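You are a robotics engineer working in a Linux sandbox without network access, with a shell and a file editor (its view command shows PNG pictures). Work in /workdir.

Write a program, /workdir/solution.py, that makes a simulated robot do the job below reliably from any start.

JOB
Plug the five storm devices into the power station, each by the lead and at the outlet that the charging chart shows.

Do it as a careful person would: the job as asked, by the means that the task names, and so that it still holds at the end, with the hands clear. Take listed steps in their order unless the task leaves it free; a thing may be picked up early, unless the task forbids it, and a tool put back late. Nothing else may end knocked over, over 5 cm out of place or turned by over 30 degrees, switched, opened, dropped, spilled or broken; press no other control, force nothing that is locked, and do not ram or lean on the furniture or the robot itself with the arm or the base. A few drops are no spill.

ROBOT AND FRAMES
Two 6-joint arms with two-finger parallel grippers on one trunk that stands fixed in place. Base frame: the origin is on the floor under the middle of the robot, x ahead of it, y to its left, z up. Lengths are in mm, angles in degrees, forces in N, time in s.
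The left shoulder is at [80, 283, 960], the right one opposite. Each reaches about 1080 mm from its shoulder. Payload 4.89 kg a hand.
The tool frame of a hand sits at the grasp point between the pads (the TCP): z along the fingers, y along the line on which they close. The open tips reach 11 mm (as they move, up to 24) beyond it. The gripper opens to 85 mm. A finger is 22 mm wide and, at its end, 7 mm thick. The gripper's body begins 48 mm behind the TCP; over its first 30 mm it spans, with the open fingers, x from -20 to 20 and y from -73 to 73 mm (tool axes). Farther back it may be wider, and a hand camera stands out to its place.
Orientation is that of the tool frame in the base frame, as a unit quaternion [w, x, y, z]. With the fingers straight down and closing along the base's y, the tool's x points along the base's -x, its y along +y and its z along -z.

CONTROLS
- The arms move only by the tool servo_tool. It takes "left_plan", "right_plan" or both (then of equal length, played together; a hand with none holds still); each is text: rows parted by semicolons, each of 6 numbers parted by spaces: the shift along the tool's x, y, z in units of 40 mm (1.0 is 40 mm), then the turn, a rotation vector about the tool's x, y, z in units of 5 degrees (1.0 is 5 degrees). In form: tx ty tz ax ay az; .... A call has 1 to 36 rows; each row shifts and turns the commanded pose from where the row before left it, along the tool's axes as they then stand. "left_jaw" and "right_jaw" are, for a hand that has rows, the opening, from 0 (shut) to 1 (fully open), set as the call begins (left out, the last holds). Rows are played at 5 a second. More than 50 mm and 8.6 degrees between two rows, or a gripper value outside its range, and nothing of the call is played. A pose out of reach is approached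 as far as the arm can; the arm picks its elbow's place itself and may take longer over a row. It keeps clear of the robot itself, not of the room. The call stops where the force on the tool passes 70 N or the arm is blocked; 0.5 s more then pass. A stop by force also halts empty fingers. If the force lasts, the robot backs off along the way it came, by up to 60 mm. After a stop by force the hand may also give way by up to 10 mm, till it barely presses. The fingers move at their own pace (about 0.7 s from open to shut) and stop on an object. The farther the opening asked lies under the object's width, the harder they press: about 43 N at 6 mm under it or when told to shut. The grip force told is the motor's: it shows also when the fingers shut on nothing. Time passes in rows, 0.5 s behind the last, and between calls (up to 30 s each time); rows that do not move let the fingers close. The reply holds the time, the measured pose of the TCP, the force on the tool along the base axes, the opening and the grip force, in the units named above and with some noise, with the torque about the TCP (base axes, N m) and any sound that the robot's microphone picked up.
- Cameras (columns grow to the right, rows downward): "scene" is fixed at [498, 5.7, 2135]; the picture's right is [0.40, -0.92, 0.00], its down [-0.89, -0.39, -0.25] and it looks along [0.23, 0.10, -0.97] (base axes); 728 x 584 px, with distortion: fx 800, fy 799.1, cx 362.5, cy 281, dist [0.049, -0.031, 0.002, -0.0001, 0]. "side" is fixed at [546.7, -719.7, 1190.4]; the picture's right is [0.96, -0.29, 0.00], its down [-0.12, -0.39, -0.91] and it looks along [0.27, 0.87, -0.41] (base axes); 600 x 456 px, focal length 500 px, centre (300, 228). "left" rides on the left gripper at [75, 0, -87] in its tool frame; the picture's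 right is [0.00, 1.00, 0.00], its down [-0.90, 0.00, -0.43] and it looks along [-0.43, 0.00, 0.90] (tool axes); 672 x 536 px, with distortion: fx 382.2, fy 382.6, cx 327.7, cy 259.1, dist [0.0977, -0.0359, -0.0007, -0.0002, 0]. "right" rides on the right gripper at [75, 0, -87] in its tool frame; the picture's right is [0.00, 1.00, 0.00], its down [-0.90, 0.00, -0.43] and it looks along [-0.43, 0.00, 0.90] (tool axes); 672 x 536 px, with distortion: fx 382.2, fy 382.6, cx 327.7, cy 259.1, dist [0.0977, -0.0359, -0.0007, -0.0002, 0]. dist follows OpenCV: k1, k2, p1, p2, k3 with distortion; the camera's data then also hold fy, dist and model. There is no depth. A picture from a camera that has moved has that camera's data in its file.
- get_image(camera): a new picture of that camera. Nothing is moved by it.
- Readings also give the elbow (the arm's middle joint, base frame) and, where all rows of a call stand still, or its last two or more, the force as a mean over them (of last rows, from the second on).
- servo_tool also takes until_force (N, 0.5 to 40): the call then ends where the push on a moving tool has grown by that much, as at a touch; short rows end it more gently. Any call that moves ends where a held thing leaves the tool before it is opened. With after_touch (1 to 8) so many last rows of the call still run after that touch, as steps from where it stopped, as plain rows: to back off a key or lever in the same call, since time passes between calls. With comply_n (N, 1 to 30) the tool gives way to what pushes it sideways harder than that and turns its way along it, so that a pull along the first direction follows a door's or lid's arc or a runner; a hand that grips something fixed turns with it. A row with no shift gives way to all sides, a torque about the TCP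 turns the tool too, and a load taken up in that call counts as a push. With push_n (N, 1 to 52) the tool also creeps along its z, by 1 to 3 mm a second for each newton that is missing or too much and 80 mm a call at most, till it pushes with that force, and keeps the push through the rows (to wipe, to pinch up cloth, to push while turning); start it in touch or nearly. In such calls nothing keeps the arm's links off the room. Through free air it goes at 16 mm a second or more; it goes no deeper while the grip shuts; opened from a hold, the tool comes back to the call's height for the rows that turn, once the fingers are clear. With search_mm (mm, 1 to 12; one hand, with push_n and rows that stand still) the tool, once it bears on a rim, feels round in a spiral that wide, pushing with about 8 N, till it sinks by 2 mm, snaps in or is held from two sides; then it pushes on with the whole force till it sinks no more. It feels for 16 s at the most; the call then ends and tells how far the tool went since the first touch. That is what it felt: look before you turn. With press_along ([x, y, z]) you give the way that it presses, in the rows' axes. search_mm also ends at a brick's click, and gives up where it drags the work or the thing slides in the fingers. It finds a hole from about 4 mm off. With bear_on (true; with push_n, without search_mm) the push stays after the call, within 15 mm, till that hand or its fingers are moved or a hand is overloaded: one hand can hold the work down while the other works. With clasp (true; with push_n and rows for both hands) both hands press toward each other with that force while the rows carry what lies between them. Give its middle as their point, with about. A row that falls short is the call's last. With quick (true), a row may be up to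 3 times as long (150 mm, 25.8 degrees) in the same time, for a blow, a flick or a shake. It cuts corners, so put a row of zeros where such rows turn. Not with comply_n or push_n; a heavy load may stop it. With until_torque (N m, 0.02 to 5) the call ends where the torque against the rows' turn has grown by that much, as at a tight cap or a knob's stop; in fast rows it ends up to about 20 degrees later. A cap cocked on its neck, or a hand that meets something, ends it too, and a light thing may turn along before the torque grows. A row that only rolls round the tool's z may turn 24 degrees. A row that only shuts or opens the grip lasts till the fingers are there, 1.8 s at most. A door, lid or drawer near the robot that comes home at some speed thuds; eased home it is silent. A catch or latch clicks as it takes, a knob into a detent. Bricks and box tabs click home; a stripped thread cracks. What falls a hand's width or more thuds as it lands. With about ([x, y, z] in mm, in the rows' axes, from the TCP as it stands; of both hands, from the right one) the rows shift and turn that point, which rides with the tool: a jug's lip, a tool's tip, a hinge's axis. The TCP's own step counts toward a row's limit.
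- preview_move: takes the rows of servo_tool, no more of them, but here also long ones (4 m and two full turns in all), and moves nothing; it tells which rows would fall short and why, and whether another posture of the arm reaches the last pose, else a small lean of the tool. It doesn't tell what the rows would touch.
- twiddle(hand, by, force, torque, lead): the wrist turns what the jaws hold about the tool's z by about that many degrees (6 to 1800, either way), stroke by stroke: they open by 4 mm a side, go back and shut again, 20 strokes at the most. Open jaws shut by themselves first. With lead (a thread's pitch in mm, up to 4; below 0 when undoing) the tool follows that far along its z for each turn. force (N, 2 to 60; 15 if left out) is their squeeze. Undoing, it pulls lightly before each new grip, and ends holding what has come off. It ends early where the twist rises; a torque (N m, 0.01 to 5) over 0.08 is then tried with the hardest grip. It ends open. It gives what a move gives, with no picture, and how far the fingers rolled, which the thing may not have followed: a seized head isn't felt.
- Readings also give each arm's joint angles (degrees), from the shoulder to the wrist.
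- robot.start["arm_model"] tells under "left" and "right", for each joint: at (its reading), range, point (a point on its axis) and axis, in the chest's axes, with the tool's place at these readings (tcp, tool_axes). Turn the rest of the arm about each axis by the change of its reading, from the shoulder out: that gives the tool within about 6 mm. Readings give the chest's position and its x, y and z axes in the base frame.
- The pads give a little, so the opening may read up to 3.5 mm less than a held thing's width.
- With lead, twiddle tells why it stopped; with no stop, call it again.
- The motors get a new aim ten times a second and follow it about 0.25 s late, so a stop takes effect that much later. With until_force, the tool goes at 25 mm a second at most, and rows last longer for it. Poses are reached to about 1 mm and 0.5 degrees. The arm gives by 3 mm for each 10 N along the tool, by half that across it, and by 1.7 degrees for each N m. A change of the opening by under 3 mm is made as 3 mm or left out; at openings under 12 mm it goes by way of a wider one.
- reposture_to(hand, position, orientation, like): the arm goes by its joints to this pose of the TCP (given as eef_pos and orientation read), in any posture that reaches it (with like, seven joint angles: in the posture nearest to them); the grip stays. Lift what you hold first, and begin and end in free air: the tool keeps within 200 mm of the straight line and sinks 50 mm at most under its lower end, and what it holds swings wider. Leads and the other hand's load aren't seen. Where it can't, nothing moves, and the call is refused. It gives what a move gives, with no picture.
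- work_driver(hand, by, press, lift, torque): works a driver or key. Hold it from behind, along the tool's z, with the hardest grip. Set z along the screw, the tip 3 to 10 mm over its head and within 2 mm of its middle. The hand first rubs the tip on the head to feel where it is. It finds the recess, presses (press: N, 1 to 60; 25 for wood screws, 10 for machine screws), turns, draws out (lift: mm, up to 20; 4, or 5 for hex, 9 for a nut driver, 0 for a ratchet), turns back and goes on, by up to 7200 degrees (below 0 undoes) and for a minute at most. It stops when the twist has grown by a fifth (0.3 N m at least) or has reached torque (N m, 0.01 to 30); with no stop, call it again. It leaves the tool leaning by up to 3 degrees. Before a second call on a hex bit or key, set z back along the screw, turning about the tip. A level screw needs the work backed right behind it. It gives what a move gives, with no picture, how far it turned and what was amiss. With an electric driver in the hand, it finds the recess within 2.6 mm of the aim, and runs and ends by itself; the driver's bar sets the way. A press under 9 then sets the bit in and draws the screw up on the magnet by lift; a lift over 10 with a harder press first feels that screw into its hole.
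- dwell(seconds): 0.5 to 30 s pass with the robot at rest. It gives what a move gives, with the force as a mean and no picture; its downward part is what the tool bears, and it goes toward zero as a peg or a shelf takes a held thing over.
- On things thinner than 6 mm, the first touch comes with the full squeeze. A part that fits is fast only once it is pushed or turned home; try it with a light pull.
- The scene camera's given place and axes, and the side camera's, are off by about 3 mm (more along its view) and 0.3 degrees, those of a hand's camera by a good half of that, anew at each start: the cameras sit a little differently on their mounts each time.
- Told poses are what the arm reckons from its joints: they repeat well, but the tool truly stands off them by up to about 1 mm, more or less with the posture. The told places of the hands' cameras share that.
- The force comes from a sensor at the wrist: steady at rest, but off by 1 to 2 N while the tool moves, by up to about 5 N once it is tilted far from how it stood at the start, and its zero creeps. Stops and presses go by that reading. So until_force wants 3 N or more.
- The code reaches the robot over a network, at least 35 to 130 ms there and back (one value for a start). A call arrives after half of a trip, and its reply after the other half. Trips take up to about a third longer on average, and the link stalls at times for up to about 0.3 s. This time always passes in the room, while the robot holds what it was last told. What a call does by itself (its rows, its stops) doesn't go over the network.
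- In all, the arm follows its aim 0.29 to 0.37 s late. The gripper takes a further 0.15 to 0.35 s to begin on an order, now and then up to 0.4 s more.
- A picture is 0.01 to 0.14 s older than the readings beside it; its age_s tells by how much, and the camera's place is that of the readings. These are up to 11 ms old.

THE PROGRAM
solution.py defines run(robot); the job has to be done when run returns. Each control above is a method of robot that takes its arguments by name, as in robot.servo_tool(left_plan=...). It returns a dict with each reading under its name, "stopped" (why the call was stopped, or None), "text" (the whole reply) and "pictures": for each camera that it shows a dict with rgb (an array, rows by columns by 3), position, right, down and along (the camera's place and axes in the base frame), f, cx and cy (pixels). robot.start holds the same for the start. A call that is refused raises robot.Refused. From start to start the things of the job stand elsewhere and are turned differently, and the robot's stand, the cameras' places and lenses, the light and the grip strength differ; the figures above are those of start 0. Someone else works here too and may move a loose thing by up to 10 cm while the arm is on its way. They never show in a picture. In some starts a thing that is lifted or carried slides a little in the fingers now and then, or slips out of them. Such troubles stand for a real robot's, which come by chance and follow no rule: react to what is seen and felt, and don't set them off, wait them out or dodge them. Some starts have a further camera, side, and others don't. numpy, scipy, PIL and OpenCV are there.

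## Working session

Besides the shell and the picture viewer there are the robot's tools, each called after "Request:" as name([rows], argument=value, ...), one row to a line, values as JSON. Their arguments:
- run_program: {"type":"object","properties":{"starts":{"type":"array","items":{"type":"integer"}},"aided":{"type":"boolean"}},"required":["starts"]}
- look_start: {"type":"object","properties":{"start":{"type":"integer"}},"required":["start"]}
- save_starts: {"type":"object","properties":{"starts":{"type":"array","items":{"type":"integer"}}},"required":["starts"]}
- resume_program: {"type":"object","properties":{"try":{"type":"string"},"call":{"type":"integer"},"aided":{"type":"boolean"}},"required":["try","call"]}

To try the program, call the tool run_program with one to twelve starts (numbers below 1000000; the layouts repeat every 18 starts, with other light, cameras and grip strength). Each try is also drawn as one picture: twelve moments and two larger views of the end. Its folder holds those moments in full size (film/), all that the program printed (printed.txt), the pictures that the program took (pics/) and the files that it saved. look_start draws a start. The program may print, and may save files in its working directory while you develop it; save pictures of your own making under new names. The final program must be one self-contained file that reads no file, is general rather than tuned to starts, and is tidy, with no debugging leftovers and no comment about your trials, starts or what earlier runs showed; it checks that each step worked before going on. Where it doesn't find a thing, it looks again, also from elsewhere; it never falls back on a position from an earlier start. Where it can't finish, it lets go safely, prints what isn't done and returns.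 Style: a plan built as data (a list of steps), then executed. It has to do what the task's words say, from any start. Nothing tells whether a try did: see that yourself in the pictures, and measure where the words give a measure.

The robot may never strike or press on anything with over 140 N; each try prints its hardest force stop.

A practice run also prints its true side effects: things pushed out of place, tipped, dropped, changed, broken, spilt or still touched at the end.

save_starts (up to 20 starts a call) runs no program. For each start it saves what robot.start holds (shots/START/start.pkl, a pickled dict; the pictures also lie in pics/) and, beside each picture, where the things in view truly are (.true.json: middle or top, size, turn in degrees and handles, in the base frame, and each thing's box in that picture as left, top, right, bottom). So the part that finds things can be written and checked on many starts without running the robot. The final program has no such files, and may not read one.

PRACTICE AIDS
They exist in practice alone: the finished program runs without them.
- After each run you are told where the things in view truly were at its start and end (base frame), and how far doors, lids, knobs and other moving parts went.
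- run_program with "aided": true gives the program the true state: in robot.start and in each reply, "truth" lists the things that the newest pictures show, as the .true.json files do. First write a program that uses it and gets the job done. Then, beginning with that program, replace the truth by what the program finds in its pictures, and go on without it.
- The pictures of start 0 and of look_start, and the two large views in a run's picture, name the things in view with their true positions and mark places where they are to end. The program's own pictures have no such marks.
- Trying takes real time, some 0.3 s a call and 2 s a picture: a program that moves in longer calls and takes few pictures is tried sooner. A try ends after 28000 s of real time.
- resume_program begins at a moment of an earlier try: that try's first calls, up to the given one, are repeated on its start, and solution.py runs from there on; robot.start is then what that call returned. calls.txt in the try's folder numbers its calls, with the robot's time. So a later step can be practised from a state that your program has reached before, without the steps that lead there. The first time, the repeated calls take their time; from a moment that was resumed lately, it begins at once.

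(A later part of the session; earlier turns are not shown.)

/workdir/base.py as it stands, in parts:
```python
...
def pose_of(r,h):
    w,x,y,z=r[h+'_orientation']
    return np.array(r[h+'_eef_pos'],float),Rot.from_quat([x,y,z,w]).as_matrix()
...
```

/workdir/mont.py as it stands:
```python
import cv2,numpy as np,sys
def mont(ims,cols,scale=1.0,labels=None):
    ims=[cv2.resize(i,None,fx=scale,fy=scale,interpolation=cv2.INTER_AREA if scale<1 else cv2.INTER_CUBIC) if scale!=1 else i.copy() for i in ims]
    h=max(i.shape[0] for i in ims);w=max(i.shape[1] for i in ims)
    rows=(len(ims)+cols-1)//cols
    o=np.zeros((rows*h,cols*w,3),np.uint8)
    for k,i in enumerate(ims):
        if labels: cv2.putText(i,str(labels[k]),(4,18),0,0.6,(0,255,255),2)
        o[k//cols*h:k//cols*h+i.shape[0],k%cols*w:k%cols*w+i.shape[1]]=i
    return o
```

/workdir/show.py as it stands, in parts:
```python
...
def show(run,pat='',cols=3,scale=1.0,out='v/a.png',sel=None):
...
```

```bash
mkdir -p /workdir/src && cd /workdir && cat > src/a_facts.py <<'EOF'
"""Plugs the five storm devices into the power station as the charging chart shows.

The hands' cameras find the devices, their sockets and the plugs. Each device is first slid
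home against its stop; then the leads go into the station, and last into the devices.
Lengths are in mm, angles in degrees, forces in N; heights count from the table's top.
"""
from dataclasses import dataclass, field

import cv2
import numpy as np
from scipy.ndimage import map_coordinates
from scipy.optimize import minimize
from scipy.spatial.transform import Rotation

# ---------------------------------------------------------------- what the things are like


@dataclass(frozen=True)
class PlugKind:
    name: str
    width: float
    height: float
    pin: float          # length of the metal part
    rounding: float
    rim: tuple          # width and height of the rim of its socket


WIDE = PlugKind("wide", 18, 11, 9, 1.5, (14, 6.5))
NARROW = PlugKind("narrow", 14, 10, 6.5, 1.5, (10.5, 4.7))
ROUND = PlugKind("round", 12, 12, 10, 4, (7.5, 7.5))
BODY = 28               # length of every plug's body


@dataclass(frozen=True)
class DeviceKind:
    name: str
    colour: str         # of its front face
    width: float
    depth: float
    height: float
    sockets: tuple      # (plug kind, distance to the left of the face's middle, height)
    tall_parts: tuple = ()   # boxes: (from depth, to depth, from left, to left, top)


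STATION = DeviceKind("power station", "dark", 246, 121, 84,
                     ((WIDE, 84, 46), (WIDE, 42, 46), (WIDE, 0, 46), (ROUND, -42, 46), (ROUND, -84, 46)))
RADIO = DeviceKind("weather radio", "red", 120, 50, 70, ((NARROW, -25, 31),),
                   ((12, 38, -50, -25, 82), (20, 45, 44, 56, 142)))
BANK = DeviceKind("power bank", "blue", 56, 105, 36, ((NARROW, 0, 22),))
WALKIE = DeviceKind("walkie-talkie", "dark", 58, 80, 40, ((NARROW, 0, 23),), ((42, 80, -26, 26, 166),))
FAN = DeviceKind("battery fan", "neutral", 84, 90, 40, ((ROUND, 0, 24),), ((46, 90, -54, 54, 162),))
LIGHT = DeviceKind("searchlight", "orange", 58, 100, 44, ((ROUND, 0, 26),), ((32, 100, -30, 30, 108),))
DEVICES = (FAN, RADIO, STATION, BANK, LIGHT, WALKIE)

# The charging chart: outlet, lead, device.
CHART = ((1, "red", RADIO), (2, "blue", BANK), (3, "green", WALKIE), (4, "white", FAN), (5, "orange", LIGHT))
LEAD_COLOURS = tuple(colour for _, colour, _ in CHART)

UP = np.array([0.0, 0.0, 1.0])


def heading(yaw):
    """The level unit vector that points along yaw."""
    return np.array([np.cos(np.radians(yaw)), np.sin(np.radians(yaw)), 0.0])


def level_axes(yaw):
    """Rows: ahead, to the left, up."""
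    return np.array([heading(yaw), heading(yaw + 90), UP])


def wrapped(angle):
    return (angle + 180) % 360 - 180


def lattice(*ranges):
    """All combinations of the given coordinates, one to a row."""
    return np.stack(np.meshgrid(*ranges, indexing="ij"), -1).reshape(-1, len(ranges)).astype(float)


def ramp(value, zero, one):
    return np.clip((value - zero) / (one - zero), 0, 1)


def climb(score, start, steps, tolerance=0.05):
    """The place near start where score is highest, and the score there."""
    start = np.array(start, float)
    simplex = np.vstack([start, start + np.diag(steps)])
    best = minimize(lambda x: -score(x), start, method="Nelder-Mead",
                    options={"initial_simplex": simplex, "xatol": tolerance, "fatol": np.inf, "maxfev": 250})
    return best.x, -best.fun


@dataclass
class Device:
    """A device as it stands: the foot of its face's middle, and the way into the face."""
    kind: DeviceKind
    foot: np.ndarray
    yaw: float

    def at(self, local):
        return self.foot + np.asarray(local, float) @ level_axes(self.yaw)

    def socket(self, index):
        _, left, height = self.kind.sockets[index]
        return self.at([0, left, height])

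    def boxes(self):
        kind = self.kind
        return ((0, kind.depth, -kind.width / 2, kind.width / 2, kind.height),) + kind.tall_parts


@dataclass
class Plug:
    """A plug as it lies: the point of the table under its body's middle, and where it points."""
    colour: str
    kind: PlugKind
    foot: np.ndarray
    yaw: float
    on_edge: bool = False
    fit: float = 0.0

    def at(self, local):
        return self.foot + np.asarray(local, float) @ level_axes(self.yaw)

EOF
cat > src/b_view.py <<'EOF'

# ---------------------------------------------------------------- pictures

TABLE_TINT = np.array([135, 160, 180], np.float32) / 255


class Lens:
    """The geometry of one picture; shift corrects the camera's told place."""

    def __init__(self, picture, shift=0.0):
        self.origin = np.array(picture["position"], float) + shift
        self.axes = np.array([picture["right"], picture["down"], picture["along"]], float)
        self.focal = np.array([picture["f"], picture.get("fy", picture["f"])], float)
        self.centre = np.array([picture["cx"], picture["cy"]], float)
        self.dist = np.array(picture.get("dist", np.zeros(5)), float)

    def project(self, points):
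        local = (np.asarray(points, float) - self.origin) @ self.axes.T
        depth = np.maximum(local[..., 2], 1e-3)
        x, y = np.clip(local[..., 0] / depth, -1.3, 1.3), np.clip(local[..., 1] / depth, -1.3, 1.3)
        k1, k2, p1, p2, k3 = self.dist
        r = x * x + y * y
        gain = 1 + r * (k1 + r * (k2 + r * k3))
        bent = np.stack([x * gain + 2 * p1 * x * y + p2 * (r + 2 * x * x),
                         y * gain + p1 * (r + 2 * y * y) + 2 * p2 * x * y], -1)
        return bent * self.focal + self.centre

    def sample(self, image, points, outside=0.0):
        """The values of a one-channel image where the points show."""
        pixels = np.moveaxis(self.project(points)[..., ::-1], -1, 0)
        return map_coordinates(image, pixels, order=1, cval=outside)

    def unfold(self, image, points):
        """The image redrawn over a two-dimensional grid of points."""
        pixels = self.project(points).astype(np.float32)
        return cv2.remap(image, pixels[..., 0], pixels[..., 1], cv2.INTER_LINEAR)


class View(Lens):
    """A hand camera's picture of the table, with a soft mask for each colour that matters."""

    def __init__(self, picture, shift, table, jaws_open):
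        super().__init__(picture, shift)
        self.table = table
        raw = cv2.GaussianBlur(picture["rgb"].astype(np.float32) / 255, (0, 0), 0.6) + 0.004
        rows, columns = np.indices(raw.shape[:2])
        down, across = (rows - self.centre[1]) / self.focal[1], np.abs(columns - self.centre[0]) / self.focal[0]
        free = down < 0.11
        self.rgb = raw * TABLE_TINT / self._table_colour(raw[free])
        if jaws_open:
            free |= (across < 0.35) & (down < 0.55)
        self.free = free.astype(np.float32)
        self.masks = self._colour_masks()

    @staticmethod
    def _table_colour(pixels):
        red, green, blue = pixels[::7].T
        pale_blue = (red > 0.5 * blue) & (red < 0.97 * blue) & (green > red) & (blue > 0.2)
        return np.median(pixels[::7][pale_blue] if pale_blue.mean() > 0.1 else pixels, axis=0)

    def _colour_masks(self):
        hue, saturation, value = cv2.split(cv2.cvtColor(self.rgb, cv2.COLOR_RGB2HSV))

        def tint(middle, half, vivid):
            off = np.abs(wrapped(hue - middle))
            return ramp(off, half + 3, half - 3) * ramp(saturation, vivid - 0.07, vivid + 0.07)

        def warmth(rgb):
            return np.log(rgb[..., 0] / rgb[..., 2])

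        pale = ramp(saturation, 0.42, 0.32) * ramp(value, 0.28, 0.38)
        ground = np.where(pale[..., None] > 0.5, self.rgb, TABLE_TINT)[::4, ::4]
        ground = cv2.medianBlur(np.clip(ground * 170, 1, 255).astype(np.uint8), 25).astype(np.float32) / 170
        ground = cv2.resize(ground, self.rgb.shape[1::-1])
        neutral = pale * ramp(warmth(self.rgb) - warmth(TABLE_TINT), 0.08, 0.15) * ramp(saturation, 0.24, 0.16)
        whiter = np.minimum(np.log(self.rgb[..., 0] / ground[..., 0]) + 0.06, 2 * (warmth(self.rgb) - warmth(ground)))
        white = pale * ramp(whiter, 0.11, 0.24) * ramp(saturation, 0.26, 0.18)
        masks = {
            "red": tint(355, 18, 0.42) * ramp(value, 0.16, 0.24),
            "orange": tint(28, 15, 0.42) * ramp(value, 0.3, 0.4),
            "green": tint(135, 28, 0.42) * ramp(value, 0.16, 0.24),
            "blue": tint(220, 13, 0.56) * ramp(value, 0.28, 0.36),
            "teal": tint(190, 14, 0.42) * ramp(value, 0.18, 0.26),
            "dark": ramp(value, 0.42, 0.30),
            "white": white,
            "neutral": neutral,
            "table": pale * (1 - neutral) * ramp(np.abs(hue - 208), 40, 28),
        }
        return {name: mask.astype(np.float32) for name, mask in masks.items()}

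    def leads(self, but=None):
        """The mask of all leads, or of all but one."""
        return np.max([self.masks[colour] for colour in LEAD_COLOURS if colour != but], axis=0)

    def open_ground(self, devices):
        """The mask of what is hidden neither by the fingers nor by a device."""
        mask = self.free.copy()
        for device in devices:
            for near, far, right, left, top in device.boxes():
                corners = device.at(lattice((near - 1, far + 40), (right - 2, left + 2), (0, top + 2)))
                pixels = self.project(corners[(corners - self.origin) @ self.axes[2] > 20])
                if len(pixels) >= 3:
                    cv2.fillConvexPoly(mask, cv2.convexHull(np.round(pixels).astype(np.int32)), 0.0)
        return mask


def mount_error(picture, tcp, axes):
    """How far the camera truly sits from its told place (tool axes), by the open pads' edges."""
    edges = (((-7, 42.6, 12.3), (7, 42.6, 12.3), (0, -0.6, 1)),      # each: from, to, towards the bright side
             ((-11, 42.6, -13), (-11, 42.6, 6), (-1, -0.6, 0)),
             ((11, 44.1, -21), (11, 44.1, 8), (0, 1, 0)))
    mirrors = (np.array([1, 1, 1]), np.array([1, -1, 1]))
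    points = np.vstack([np.linspace(a, b, 14) * m for a, b, _ in edges for m in mirrors])
    across = 0.45 * np.vstack([np.tile(n * m, (14, 1)) for _, _, n in edges for m in mirrors])
    lens = Lens(picture)
    grey = cv2.GaussianBlur(np.sqrt(picture["rgb"].astype(np.float32).mean(2)), (0, 0), 0.8)

    def contrast(errors):
        seen = points - np.atleast_2d(errors)[:, None]
        bright, dim = (lens.sample(grey, tcp + (seen + side * across) @ axes.T) for side in (1, -1))
        return (bright - dim).mean(1)

    coarse = lattice(np.arange(-6, 6.1, 0.75), np.arange(-5, 5.1, 0.6), np.arange(-9, 9.1, 1.0))
    error, score = climb(lambda e: contrast(e)[0], coarse[np.argmax(contrast(coarse))], (0.4, 0.4, 0.4), 0.02)
    return error if score > 1.5 else None

EOF
cat > src/c_find.py <<'EOF'

# ---------------------------------------------------------------- finding devices and sockets


def device_pattern(kind):
    """What shows where around a device: (points in its own axes, mask, weight)."""
    half, top = kind.width / 2, kind.height
    along, rise = np.linspace(-half + 5, half - 5, 9), np.linspace(5, top - 6, 3)
    beside = lattice([0], [-half - 6, -half - 2, half + 2, half + 6], rise)
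    ahead = lattice([-9, -4], along, [0])
    pattern = [(ahead, "table", 0.3), (ahead, kind.colour, -0.3)]
    if kind is STATION:
        ends = lattice([0], [-half + 4, -half + 9, half - 9, half - 4], rise)
        return pattern + [(lattice([0], along * 0.85, [4, 8, 30, 75]), "dark", 0.4),
                          (ends, "teal", 0.3), (beside, "teal", -0.15)]
    face = np.vstack([lattice([0], along, [3.5, 7, top - 6]), lattice([0], [-half + 2, half - 2], rise)])
    pattern.append((beside, kind.colour, -0.4))
    if kind is WALKIE:
        return pattern + [(face, "dark", 0.45), (lattice([48], [-17, 17], [50, 65, 80]), "green", 0.25)]
    return pattern + [(face, kind.colour, 0.7)]


def device_score(views, pattern, places, yaw):
    """For each place (x, y), how well the views agree with the pattern: 1 at best."""
    feet = np.column_stack([places, np.full(len(places), views[0].table)])
    total = np.zeros(len(feet))
    for local, colour, weight in pattern:
        points = feet[:, None] + local @ level_axes(yaw)
        shown = seen = 0.0
        for view in views:
            free = view.sample(view.free, points)
            free = free * ramp(np.abs(points[..., 1] - view.origin[1]), 330, 60)
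            shown, seen = shown + free * view.sample(view.masks[colour], points), seen + free
        total += weight * (shown / (seen + 0.02)).mean(1)
    return total


def find_device(views, kind, places):
    """The device of this kind that stands at one of the places or near it, or None."""
    pattern = device_pattern(kind)
    scores = device_score(views, pattern, places, 0)
    best = None
    for _ in range(3):
        start = places[np.argmax(scores)]
        scores[np.linalg.norm(places - start, axis=1) < 25] = -1
        for yaw in (-12, 12):
            found = climb(lambda p: device_score(views, pattern, p[None, :2], p[2])[0], [*start, yaw], (4, 4, 6), 0.3)
            if best is None or found[1] > best[1]:
                best = found
    (x, y, yaw), score = best
    if score < 0.55 or abs(yaw) > 50:
        return None
    return Device(kind, np.array([x, y, views[0].table]), yaw)


def align_face(view, device):
    """The device, set exactly on the edge that its face makes with the table."""
    along = np.linspace(-1, 1, 25) * (device.kind.width / 2 - 7)
    root = np.sqrt(view.rgb)

    def colours(points):
        return np.stack([view.sample(root[..., i], points) for i in range(3)], -1)

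    face = np.median(colours(device.at(lattice([0], along, [6, 9]))), axis=0)
    table = np.median(colours(device.at(lattice([-6, -3], along, [0]))), axis=0)
    leads = view.leads(but="white" if device.kind is FAN else device.kind.colour)
    trials = lattice(np.arange(-6, 6.1, 0.25), np.arange(-9, 9.1, 0.5))
    depths = trials[:, :1] - np.tan(np.radians(trials[:, 1:])) * along

    def line(offset):
        return device.at(np.stack([depths + offset, 0 * depths + along, 0 * depths], -1))

    step = colours(line(0.8)) - colours(line(-0.8))
    step *= (view.sample(view.free, line(0)) * (1 - view.sample(leads, line(-1.5))))[..., None]
    if device.kind is FAN:
        strength = (step[..., 0] - step[..., 2]).mean(1)
    else:
        strength = (step @ (face - table)).mean(1)
    depth, turn = trials[np.argmax(strength)]
    return Device(device.kind, device.at([depth, 0, 0]), device.yaw + turn)


def socket_picture(kind, face_colour, scale):
    """What an empty socket looks like from the front."""
    width, height = kind.rim
    up, left = np.meshgrid(*[np.arange(-round(size * scale), round(size * scale) + 1) / scale
                             for size in (height / 2 + 2, width / 2 + 1.6)], indexing="ij")
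    if kind is ROUND:
        outside = np.hypot(up, left) - width / 2
    else:
        outside = np.maximum(np.abs(up) - height / 2, np.abs(left) - width / 2)
    picture = np.where(outside[..., None] > 0, face_colour, np.where(outside[..., None] > -0.7, 0.6, 0.1))
    return cv2.GaussianBlur(picture.astype(np.float32), (0, 0), 0.4 * scale)


def find_socket(view, device, index, reach):
    """The device, moved so that this socket lies where it is seen; None where it isn't."""
    kind, left, height = device.kind.sockets[index]
    scale = 5
    ups, lefts = (np.arange(-round(size * scale), round(size * scale) + 1) / scale
                  for size in (kind.rim[1] / 2 + 2 + reach[1], kind.rim[0] / 2 + 1.6 + reach[0]))
    up, across = np.meshgrid(height + ups, left + lefts, indexing="ij")
    patch = view.unfold(view.rgb, device.at(np.stack([0 * up, across, up], -1)))
    middle = patch[:, len(lefts) // 2 - 3 * scale:len(lefts) // 2 + 3 * scale]
    sample = socket_picture(kind, np.median(middle.reshape(-1, 3), axis=0), scale)
    match = cv2.matchTemplate(patch, sample, cv2.TM_CCOEFF_NORMED)
    row, column = np.unravel_index(np.argmax(match), match.shape)
    find_socket.last = match[row, column], patch
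    if match[row, column] < 0.55:
        return None
    seen = device.at([0, left + lefts[column + sample.shape[1] // 2], height + ups[row + sample.shape[0] // 2]])
    ray = seen - view.origin
    socket = view.origin + ray * (device.socket(index)[2] - view.origin[2]) / ray[2]
    return Device(device.kind, device.foot + socket - device.socket(index), device.yaw)


# ---------------------------------------------------------------- finding plugs


def plug_outline(points, pose, size, rounding, slant):
    """How much of each point (x, y) a plug covers, seen along the slant (shift per mm of height)."""
    ahead, left = heading(pose[2])[:2], heading(pose[2] + 90)[:2]
    offset = points - pose[:2] - slant * size[1] / 2
    aside = np.array([-slant[1], slant[0]]) / (np.linalg.norm(slant) + 1e-6)
    ways = np.array([ahead, left, aside, (ahead + left) / 2 ** 0.5, (ahead - left) / 2 ** 0.5])
    extent = (np.abs(ways @ np.array([ahead, left, slant]).T) @ (np.array([BODY, *size]) / 2 - rounding)
              + rounding * np.hypot(1, ways @ slant) + 1e-3)
    extent[2] += 99 * (not aside.any())
    body = (np.abs(offset @ ways.T) - extent).max(1)
    behind = -(offset @ ahead) - BODY / 2
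    radius = np.interp(behind, (0, 10, 11), (3.7, 2.5, 2.0)) * np.hypot(1, left @ slant)
    tail = np.maximum(np.abs(offset @ left) - radius, np.abs(behind - 9) - 11)
    return ramp(np.minimum(body, tail), 0.7, -0.7)


def fit_plug(view, colour, ground, start, kinds, edge_too):
    """The plug that best explains the colour around the start (x, y, yaw)."""
    level = view.table + 6
    points = start[:2] + lattice(np.arange(-44, 44.1, 0.9), np.arange(-44, 44.1, 0.9))
    local = (points - start[:2]) @ level_axes(start[2])[:2, :2].T
    points = points[(np.abs(local[:, 0]) < 44) & (np.abs(local[:, 1]) < 15 + 0.4 * np.abs(local[:, 0]))]
    spots = np.column_stack([points, np.full(len(points), level)])
    known = view.sample(ground, spots) * (1 - 0.7 * view.sample(view.leads(but=colour), spots))
    evidence = (2 * view.sample(view.masks[colour], spots) - 1) * known
    slant = (start[:2] - view.origin[:2]) / (view.origin[2] - level)
    points = points + 6 * slant
    shapes = [(kind, False) for kind in kinds] + [(kind, True) for kind in kinds if edge_too and kind is not ROUND]

    def cover(pose, kind, on_edge):
        size = np.array([kind.height, kind.width] if on_edge else [kind.width, kind.height], float)
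        size[0] *= (view.origin[2] - level) / (view.origin[2] - view.table - size[1] + kind.rounding)
        return plug_outline(points, pose, size, kind.rounding, slant)

    def best(shape, begin, steps):
        return (*climb(lambda p: cover(p, *shape) @ evidence, begin, steps, 0.15), shape)

    pose, _, _ = max((best(shapes[0], start + [0, 0, turn], (3, 3, 10)) for turn in (0, 180)), key=lambda r: r[1])
    pose, score, (kind, on_edge) = max((best(shape, pose, (1, 1, 3)) for shape in shapes), key=lambda r: r[1])
    inside = cover(pose, kind, on_edge)
    around = np.clip(plug_outline(points, pose, np.array([kind.width + 9, kind.height]), 1, slant) - inside, 0, 1)
    fit = score / (0.5 * inside @ known + 0.5 * inside.sum()) - around @ np.maximum(evidence, 0) / around.sum()
    return Plug(colour, kind, np.array([*pose[:2], view.table]), wrapped(pose[2]), on_edge, fit)


def find_plugs(view, colour, kinds, devices, centre, reach, edge_too=False):
    """The plugs of this colour that lie on the table within reach (along x, along y) of the centre."""
    ground = view.open_ground(devices)
    xs, ys = (centre[i] + np.arange(-reach[i], reach[i]) for i in (0, 1))
    plane = np.stack(np.meshgrid(xs, ys, view.table + 6, indexing="ij"), -1)[:, :, 0]
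    mask = (view.unfold(view.masks[colour] * ground, plane) > 0.5).astype(np.uint8)
    thick = cv2.morphologyEx(mask, cv2.MORPH_OPEN, cv2.getStructuringElement(cv2.MORPH_ELLIPSE, (7, 7)))
    count, labels, stats, _ = cv2.connectedComponentsWithStats(thick)
    plugs = []
    for label in range(1, count):
        if not 70 < stats[label, cv2.CC_STAT_AREA] < 1600:
            continue
        blob = plane[labels == label][:, :2]
        middle = blob.mean(0)
        near = plane[(mask > 0) & (np.linalg.norm(plane[..., :2] - middle, axis=-1) < 30)][:, :2]
        axis = np.linalg.svd(near - middle, full_matrices=False)[2][0]
        start = np.array([*middle, np.degrees(np.arctan2(axis[1], axis[0]))])
        plugs.append(fit_plug(view, colour, ground, start, kinds, edge_too))
    return distinct([plug for plug in plugs if plug.fit > 0.45])


def distinct(plugs):
    """The best of each group of sightings of one plug, the best first."""
    kept = []
    for plug in sorted(plugs, key=lambda p: -p.fit):
        if all(np.linalg.norm(plug.foot - other.foot) > 16 for other in kept):
            kept.append(plug)
    return kept

EOF
cat > lib.py <<'EOF'
import glob,pickle,os,time
for _f in sorted(glob.glob('/workdir/src/[a-z]_*.py')): exec(compile(open(_f).read(),_f,'exec'))
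from base import pose_of
from mont import mont
np.set_printoptions(suppress=True,linewidth=200)
def load(f): return pickle.load(open(f,'rb'))
def hand_of(d): return min(('left','right'),key=lambda h:np.linalg.norm(np.array(d['read'][h+'_eef_pos'])-d['pic']['position']))
_cal={}
def calib(run,h):
    if (run,h) not in _cal:
        E=[]
        for x in sorted(glob.glob(run+'/p[0-9]*.pkl')):
            d=load(x)
            if hand_of(d)==h and d['read'][h+'_opening']>84 and d['pic']['rgb'].shape[1]==672:
                e=mount_error(d['pic'],*pose_of(d['read'],h))
                if e is not None: E.append(e)
                if len(E)>=3: break
        _cal[run,h]=np.median(E,0)
    return _cal[run,h]
if os.path.exists('/workdir/cal.pkl'): _cal=load('/workdir/cal.pkl')
def savecal(): pickle.dump(_cal,open('/workdir/cal.pkl','wb'))
def view_of(x,cal=True):
    d=load(x); h=hand_of(d); e=calib(os.path.dirname(x),h)
    return View(d['pic'],pose_of(d['read'],h)[1]@e*cal,740.,d['read'][h+'_opening']>80),d
KINDS={'red':(WIDE,NARROW),'blue':(WIDE,NARROW),'green':(WIDE,NARROW),'white':(ROUND,),'orange':(ROUND,)}
def true_dev(t):
    k=[k for k in DEVICES if k.name==t['name']]
    if k: return Device(k[0],np.array([*t['centre'][:2],740.])-heading(t['yaw']+90)*k[0].depth/2,t['yaw']+90)
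EOF
cat > t_survey.py <<'EOF'
from lib import *
import sys
for run in sorted(glob.glob('runs/020*')):
    t0=time.time(); V=[];T={}
    for x in sorted(glob.glob(run+'/p*.pkl')):
        if 'survey' in x: V.append(view_of(x)[0])
        T.update({(t['name'],t['centre'][1]):t for t in load(x)['truth']})
    t1=time.time()
    places=lattice(np.arange(740,1000,8),np.arange(-600,640,8))
    D=[find_device(V,k,places) for k in DEVICES]; t2=time.time()
    TD={t['name']:true_dev(t) for t in T.values() if true_dev(t)}
    s=''
    for k,d in zip(DEVICES,D):
        if d is None: s+=' NONE'; continue
        sc=device_score(V,device_pattern(k),d.foot[None,:2],d.yaw)[0]; t=TD.get(k.name)
        s+=f' |{sc:.2f} '+(f'e{np.round(d.foot-t.foot)[:2]} {d.yaw-t.yaw:.0f}' if t else f'{np.round(d.foot[:2])} {d.yaw:.0f}')
    print(run[9:],s)
    D=[d for d in D if d]; s=''
    for c in LEAD_COLOURS:
        P=distinct([p for v in V for p in find_plugs(v,c,KINDS[c],D,[760,v.origin[1]],(220,220))])
        for p in P:
            t=min([t for t in T.values() if t['name'].startswith(c) and 'plug' in t['name']],key=lambda t:np.linalg.norm(np.array(t['centre'])-p.foot))
            e=level_axes(t['yaw']+90)@(p.foot-t['centre']); s+=f" |{c[0]}{p.kind.name[0]}{'' if p.kind.name in t['name'] else '!!'} {p.fit:.2f} {e[0]:.0f},{e[1]:.0f},{wrapped(p.yaw-t['yaw']-90):.0f}"
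    print('   ',s,f'{t1-t0:.1f} {t2-t1:.1f} {time.time()-t2:.1f}')
savecal()
EOF
python t_survey.py
```

```text
start11  |0.81 e[ 3. -0.] -1 |0.70 e[ 0. -3.] 0 |0.79 e[-4. -2.] -0 |0.82 e[-0. -2.] 1 |0.82 [ 870. -290.] -0 |0.76 e[-4. -2.] 2
     |rw 0.87 2,1,1 |rn 0.83 0,1,-2 |bw 0.89 -1,1,-1 |bn 0.85 2,-1,1 |gw 0.88 -1,0,-3 |gn 0.83 1,-2,2 |wr 0.72 0,-0,2 |wr 0.62 -2,-1,-3 |or 0.89 -2,-0,-1 |or 0.86 1,-1,2 0.9 5.5 1.9
start14  |0.89 e[ 3. -2.] 2 |0.84 e[-0. -0.] -1 |0.89 e[ 0. -1.] -1 |0.88 e[-1. -2.] 1 |0.82 e[1. 2.] -3 |0.79 e[-0. -1.] 5
     |rw 0.89 -0,0,0 |rn 0.86 0,0,-1 |bn 0.87 1,-0,2 |bw 0.86 -1,1,-2 |gw 0.88 -1,1,-2 |gn 0.88 1,0,2 |wr 0.87 -1,1,-1 |wr 0.82 1,0,3 |or 0.86 -1,0,2 |or 0.85 -1,0,-2 0.8 5.5 1.8
start15  |0.95 e[ 3. -1.] 1 |0.78 e[ 2. -2.] 1 |0.88 [894. 125.] -3 |0.92 e[0. 0.] -2 |0.87 e[2. 1.] -2 |0.74 e[-2. -0.] 2
     |rn 0.77 1,-0,-3 |rw 0.75 1,1,3 |bw 0.86 -1,-0,-3 |bn 0.85 2,-0,3 |gw 0.84 -1,0,-2 |gn 0.84 1,-1,2 |wr 0.84 -1,-1,-2 |wr 0.71 0,1,1 |wr 0.53 51,141,179 |wr 0.53 -56,127,179 |or 0.81 -1,-0,-1 |or 0.72 -1,-1,1 0.7 5.4 2.0
start17  |0.90 e[0. 1.] -1 |0.87 e[ 0. -2.] 1 |0.86 e[0. 0.] -0 |0.84 e[-1. -1.] -0 |0.84 e[1. 2.] -1 |0.77 e[-3. -2.] 6
     |rw 0.87 -1,-1,3 |rn 0.84 1,1,-1 |bn 0.88 2,-2,2 |bw 0.86 -1,1,-3 |gw 0.91 1,0,-1 |gn 0.87 1,-1,2 |wr 0.87 -0,1,-2 |wr 0.76 1,0,2 |or 0.85 -1,-0,2 |or 0.81 -0,1,-1 0.7 5.3 1.9
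start30  |0.85 e[ 1. -1.] -0 |0.71 e[ 0. -1.] 0 |0.82 e[-4.  2.] -1 |0.83 e[-3. -1.] 1 |0.84 e[-1.  2.] -1 |0.74 e[-7. -1.] 1
     |rw 0.85 -1,-2,1 |rn 0.82 1,1,-1 |bw 0.89 -1,0,-3 |bn 0.80 1,-3,2 |gw 0.89 -0,-2,-2 |gn 0.82 1,-4,3 |wr 0.78 -1,-0,1 |wr 0.78 -0,-1,-2 |or 0.87 -1,-1,-1 |or 0.82 -2,-2,0 0.7 5.3 2.1
start32  |0.90 e[ 2. -1.] 2 |0.81 e[-1. -2.] -0 |0.90 e[ 0. -1.] 0 |0.87 e[-0. -1.] 2 |0.86 e[1. 1.] -2 |0.79 e[-1.  0.] 1
     |rw 0.84 -0,-1,-0 |rn 0.81 -1,2,-1 |bw 0.81 -2,3,-2 |bn 0.81 0,-2,2 |gw 0.85 -1,2,-2 |gn 0.74 0,-1,2 |wr 0.86 -3,1,-1 |wr 0.78 0,-0,2 |or 0.81 -2,2,-2 |or 0.72 -2,-1,3 0.7 5.3 1.6
start5  |0.86 e[ 2. -1.] 0 |0.72 e[ 1. -2.] 0 |0.78 e[-5.  0.] -2 |0.85 e[-1. -1.] 0 |0.83 [ 859. -291.] -2 |0.77 e[-3. -2.] 1
     |rw 0.83 -0,-1,2 |rn 0.77 0,1,-2 |bn 0.86 3,-2,1 |bw 0.86 -1,0,-3 |gn 0.84 2,-1,2 |gw 0.83 -0,1,-2 |wr 0.57 2,0,2 |wr 0.53 -1,-1,-5 |or 0.83 -0,-1,1 |or 0.82 -2,0,-1 0.7 5.4 1.7
start9  |0.89 e[-1.  0.] -2 |0.69 e[-3. -1.] -0 |0.86 e[-4. -1.] 1 |0.75 [ 866. -202.] 3 |0.85 e[-1.  3.] -1 |0.80 e[-4.  1.] 3
     |rw 0.86 -0,-2,-0 |rn 0.83 -1,4,-2 |bw 0.87 -3,4,-1 |bn 0.86 1,-2,2 |gw 0.88 -1,4,-2 |gn 0.87 -1,-2,2 |wr 0.87 -2,2,-1 |wr 0.84 0,-2,-2 |wr 0.78 142,-305,-89 |or 0.86 -1,-1,1 |or 0.78 0,1,-1 0.7 5.5 2.3/workdir/src/c_find.py:161: RuntimeWarning: invalid value encountered in scalar divide
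  fit = score / (0.5 * inside @ known + 0.5 * inside.sum()) - around @ np.maximum(evidence, 0) / around.sum()
```

```bash
cd /workdir && ls && cat src/a_facts.py src/b_view.py
```

```text
base.py
cal.pkl
cal.py
colstat.py
geo.py
lib.py
mont.py
pics
proto.py
runs
sh.py
shots
show.py
solution.py
src
start0
t_survey.py
v
"""Plugs the five storm devices into the power station as the charging chart shows.

The hands' cameras find the devices, their sockets and the plugs. Each device is first slid
home against its stop; then the leads go into the station, and last into the devices.
Lengths are in mm, angles in degrees, forces in N; heights count from the table's top.
"""
from dataclasses import dataclass, field

import cv2
import numpy as np
from scipy.ndimage import map_coordinates
from scipy.optimize import minimize
from scipy.spatial.transform import Rotation

# ---------------------------------------------------------------- what the things are like


@dataclass(frozen=True)
class PlugKind:
    name: str
    width: float
    height: float
    pin: float          # length of the metal part
    rounding: float
    rim: tuple          # width and height of the rim of its socket


WIDE = PlugKind("wide", 18, 11, 9, 1.5, (14, 6.5))
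NARROW = PlugKind("narrow", 14, 10, 6.5, 1.5, (10.5, 4.7))
ROUND = PlugKind("round", 12, 12, 10, 4, (7.5, 7.5))
BODY = 28               # length of every plug's body


@dataclass(frozen=True)
class DeviceKind:
    name: str
    colour: str         # of its front face
    width: float
    depth: float
    height: float
    sockets: tuple      # (plug kind, distance to the left of the face's middle, height)
    tall_parts: tuple = ()   # boxes: (from depth, to depth, from left, to left, top)


STATION = DeviceKind("power station", "dark", 246, 121, 84,
                     ((WIDE, 84, 46), (WIDE, 42, 46), (WIDE, 0, 46), (ROUND, -42, 46), (ROUND, -84, 46)))
RADIO = DeviceKind("weather radio", "red", 120, 50, 70, ((NARROW, -25, 31),),
                   ((12, 38, -50, -25, 82), (20, 45, 44, 56, 142)))
BANK = DeviceKind("power bank", "blue", 56, 105, 36, ((NARROW, 0, 22),))
WALKIE = DeviceKind("walkie-talkie", "dark", 58, 80, 40, ((NARROW, 0, 23),), ((42, 80, -26, 26, 166),))
FAN = DeviceKind("battery fan", "neutral", 84, 90, 40, ((ROUND, 0, 24),), ((46, 90, -54, 54, 162),))
LIGHT = DeviceKind("searchlight", "orange", 58, 100, 44, ((ROUND, 0, 26),), ((32, 100, -30, 30, 108),))
DEVICES = (FAN, RADIO, STATION, BANK, LIGHT, WALKIE)

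# The charging chart: outlet, lead, device.
CHART = ((1, "red", RADIO), (2, "blue", BANK), (3, "green", WALKIE), (4, "white", FAN), (5, "orange", LIGHT))
LEAD_COLOURS = tuple(colour for _, colour, _ in CHART)

UP = np.array([0.0, 0.0, 1.0])


def heading(yaw):
    """The level unit vector that points along yaw."""
    return np.array([np.cos(np.radians(yaw)), np.sin(np.radians(yaw)), 0.0])


def level_axes(yaw):
    """Rows: ahead, to the left, up."""
    return np.array([heading(yaw), heading(yaw + 90), UP])


def wrapped(angle):
    return (angle + 180) % 360 - 180


def lattice(*ranges):
    """All combinations of the given coordinates, one to a row."""
    return np.stack(np.meshgrid(*ranges, indexing="ij"), -1).reshape(-1, len(ranges)).astype(float)


def ramp(value, zero, one):
    return np.clip((value - zero) / (one - zero), 0, 1)


def climb(score, start, steps, tolerance=0.05):
    """The place near start where score is highest, and the score there."""
    start = np.array(start, float)
    simplex = np.vstack([start, start + np.diag(steps)])
    best = minimize(lambda x: -score(x), start, method="Nelder-Mead",
                    options={"initial_simplex": simplex, "xatol": tolerance, "fatol": np.inf, "maxfev": 250})
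    return best.x, -best.fun


@dataclass
class Device:
    """A device as it stands: the foot of its face's middle, and the way into the face."""
    kind: DeviceKind
    foot: np.ndarray
    yaw: float

    def at(self, local):
        return self.foot + np.asarray(local, float) @ level_axes(self.yaw)

    def socket(self, index):
        _, left, height = self.kind.sockets[index]
        return self.at([0, left, height])

    def boxes(self):
        kind = self.kind
        return ((0, kind.depth, -kind.width / 2, kind.width / 2, kind.height),) + kind.tall_parts


@dataclass
class Plug:
    """A plug as it lies: the point of the table under its body's middle, and where it points."""
    colour: str
    kind: PlugKind
    foot: np.ndarray
    yaw: float
    on_edge: bool = False
    fit: float = 0.0

    def at(self, local):
        return self.foot + np.asarray(local, float) @ level_axes(self.yaw)


# ---------------------------------------------------------------- pictures

TABLE_TINT = np.array([135, 160, 180], np.float32) / 255


class Lens:
    """The geometry of one picture; shift corrects the camera's told place."""

    def __init__(self, picture, shift=0.0):
        self.origin = np.array(picture["position"], float) + shift
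        self.axes = np.array([picture["right"], picture["down"], picture["along"]], float)
        self.focal = np.array([picture["f"], picture.get("fy", picture["f"])], float)
        self.centre = np.array([picture["cx"], picture["cy"]], float)
        self.dist = np.array(picture.get("dist", np.zeros(5)), float)

    def project(self, points):
        local = (np.asarray(points, float) - self.origin) @ self.axes.T
        depth = np.maximum(local[..., 2], 1e-3)
        x, y = np.clip(local[..., 0] / depth, -1.3, 1.3), np.clip(local[..., 1] / depth, -1.3, 1.3)
        k1, k2, p1, p2, k3 = self.dist
        r = x * x + y * y
        gain = 1 + r * (k1 + r * (k2 + r * k3))
        bent = np.stack([x * gain + 2 * p1 * x * y + p2 * (r + 2 * x * x),
                         y * gain + p1 * (r + 2 * y * y) + 2 * p2 * x * y], -1)
        return bent * self.focal + self.centre

    def sample(self, image, points, outside=0.0):
        """The values of a one-channel image where the points show."""
        pixels = np.moveaxis(self.project(points)[..., ::-1], -1, 0)
        return map_coordinates(image, pixels, order=1, cval=outside)

    def unfold(self, image, points):
        """The image redrawn over a two-dimensional grid of points."""
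        pixels = self.project(points).astype(np.float32)
        return cv2.remap(image, pixels[..., 0], pixels[..., 1], cv2.INTER_LINEAR)


class View(Lens):
    """A hand camera's picture of the table, with a soft mask for each colour that matters."""

    def __init__(self, picture, shift, table, jaws_open):
        super().__init__(picture, shift)
        self.table = table
        raw = cv2.GaussianBlur(picture["rgb"].astype(np.float32) / 255, (0, 0), 0.6) + 0.004
        rows, columns = np.indices(raw.shape[:2])
        down, across = (rows - self.centre[1]) / self.focal[1], np.abs(columns - self.centre[0]) / self.focal[0]
        free = down < 0.11
        self.rgb = raw * TABLE_TINT / self._table_colour(raw[free])
        if jaws_open:
            free |= (across < 0.35) & (down < 0.55)
        self.free = free.astype(np.float32)
        self.masks = self._colour_masks()

    @staticmethod
    def _table_colour(pixels):
        red, green, blue = pixels[::7].T
        pale_blue = (red > 0.5 * blue) & (red < 0.97 * blue) & (green > red) & (blue > 0.2)
        return np.median(pixels[::7][pale_blue] if pale_blue.mean() > 0.1 else pixels, axis=0)

    def _colour_masks(self):
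        hue, saturation, value = cv2.split(cv2.cvtColor(self.rgb, cv2.COLOR_RGB2HSV))

        def tint(middle, half, vivid):
            off = np.abs(wrapped(hue - middle))
            return ramp(off, half + 3, half - 3) * ramp(saturation, vivid - 0.07, vivid + 0.07)

        def warmth(rgb):
            return np.log(rgb[..., 0] / rgb[..., 2])

        pale = ramp(saturation, 0.42, 0.32) * ramp(value, 0.28, 0.38)
        ground = np.where(pale[..., None] > 0.5, self.rgb, TABLE_TINT)[::4, ::4]
        ground = cv2.medianBlur(np.clip(ground * 170, 1, 255).astype(np.uint8), 25).astype(np.float32) / 170
        ground = cv2.resize(ground, self.rgb.shape[1::-1])
        neutral = pale * ramp(warmth(self.rgb) - warmth(TABLE_TINT), 0.08, 0.15) * ramp(saturation, 0.24, 0.16)
        whiter = np.minimum(np.log(self.rgb[..., 0] / ground[..., 0]) + 0.06, 2 * (warmth(self.rgb) - warmth(ground)))
        white = pale * ramp(whiter, 0.11, 0.24) * ramp(saturation, 0.26, 0.18)
        masks = {
            "red": tint(355, 18, 0.42) * ramp(value, 0.16, 0.24),
            "orange": tint(28, 15, 0.42) * ramp(value, 0.3, 0.4),
            "green": tint(135, 28, 0.42) * ramp(value, 0.16, 0.24),
            "blue": tint(220, 13, 0.56) * ramp(value, 0.28, 0.36),
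            "teal": tint(190, 14, 0.42) * ramp(value, 0.18, 0.26),
            "dark": ramp(value, 0.42, 0.30),
            "white": white,
            "neutral": neutral,
            "table": pale * (1 - neutral) * ramp(np.abs(hue - 208), 40, 28),
        }
        return {name: mask.astype(np.float32) for name, mask in masks.items()}

    def leads(self, but=None):
        """The mask of all leads, or of all but one."""
        return np.max([self.masks[colour] for colour in LEAD_COLOURS if colour != but], axis=0)

    def open_ground(self, devices):
        """The mask of what is hidden neither by the fingers nor by a device."""
        mask = self.free.copy()
        for device in devices:
            for near, far, right, left, top in device.boxes():
                corners = device.at(lattice((near - 1, far + 40), (right - 2, left + 2), (0, top + 2)))
                pixels = self.project(corners[(corners - self.origin) @ self.axes[2] > 20])
                if len(pixels) >= 3:
                    cv2.fillConvexPoly(mask, cv2.convexHull(np.round(pixels).astype(np.int32)), 0.0)
        return mask


def mount_error(picture, tcp, axes):
    """How far the camera truly sits from its told place (tool axes), by the open pads' edges."""
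    edges = (((-7, 42.6, 12.3), (7, 42.6, 12.3), (0, -0.6, 1)),      # each: from, to, towards the bright side
             ((-11, 42.6, -13), (-11, 42.6, 6), (-1, -0.6, 0)),
             ((11, 44.1, -21), (11, 44.1, 8), (0, 1, 0)))
    mirrors = (np.array([1, 1, 1]), np.array([1, -1, 1]))
    points = np.vstack([np.linspace(a, b, 14) * m for a, b, _ in edges for m in mirrors])
    across = 0.45 * np.vstack([np.tile(n * m, (14, 1)) for _, _, n in edges for m in mirrors])
    lens = Lens(picture)
    grey = cv2.GaussianBlur(np.sqrt(picture["rgb"].astype(np.float32).mean(2)), (0, 0), 0.8)

    def contrast(errors):
        seen = points - np.atleast_2d(errors)[:, None]
        bright, dim = (lens.sample(grey, tcp + (seen + side * across) @ axes.T) for side in (1, -1))
        return (bright - dim).mean(1)

    coarse = lattice(np.arange(-6, 6.1, 0.75), np.arange(-5, 5.1, 0.6), np.arange(-9, 9.1, 1.0))
    error, score = climb(lambda e: contrast(e)[0], coarse[np.argmax(contrast(coarse))], (0.4, 0.4, 0.4), 0.02)
    return error if score > 1.5 else None
```

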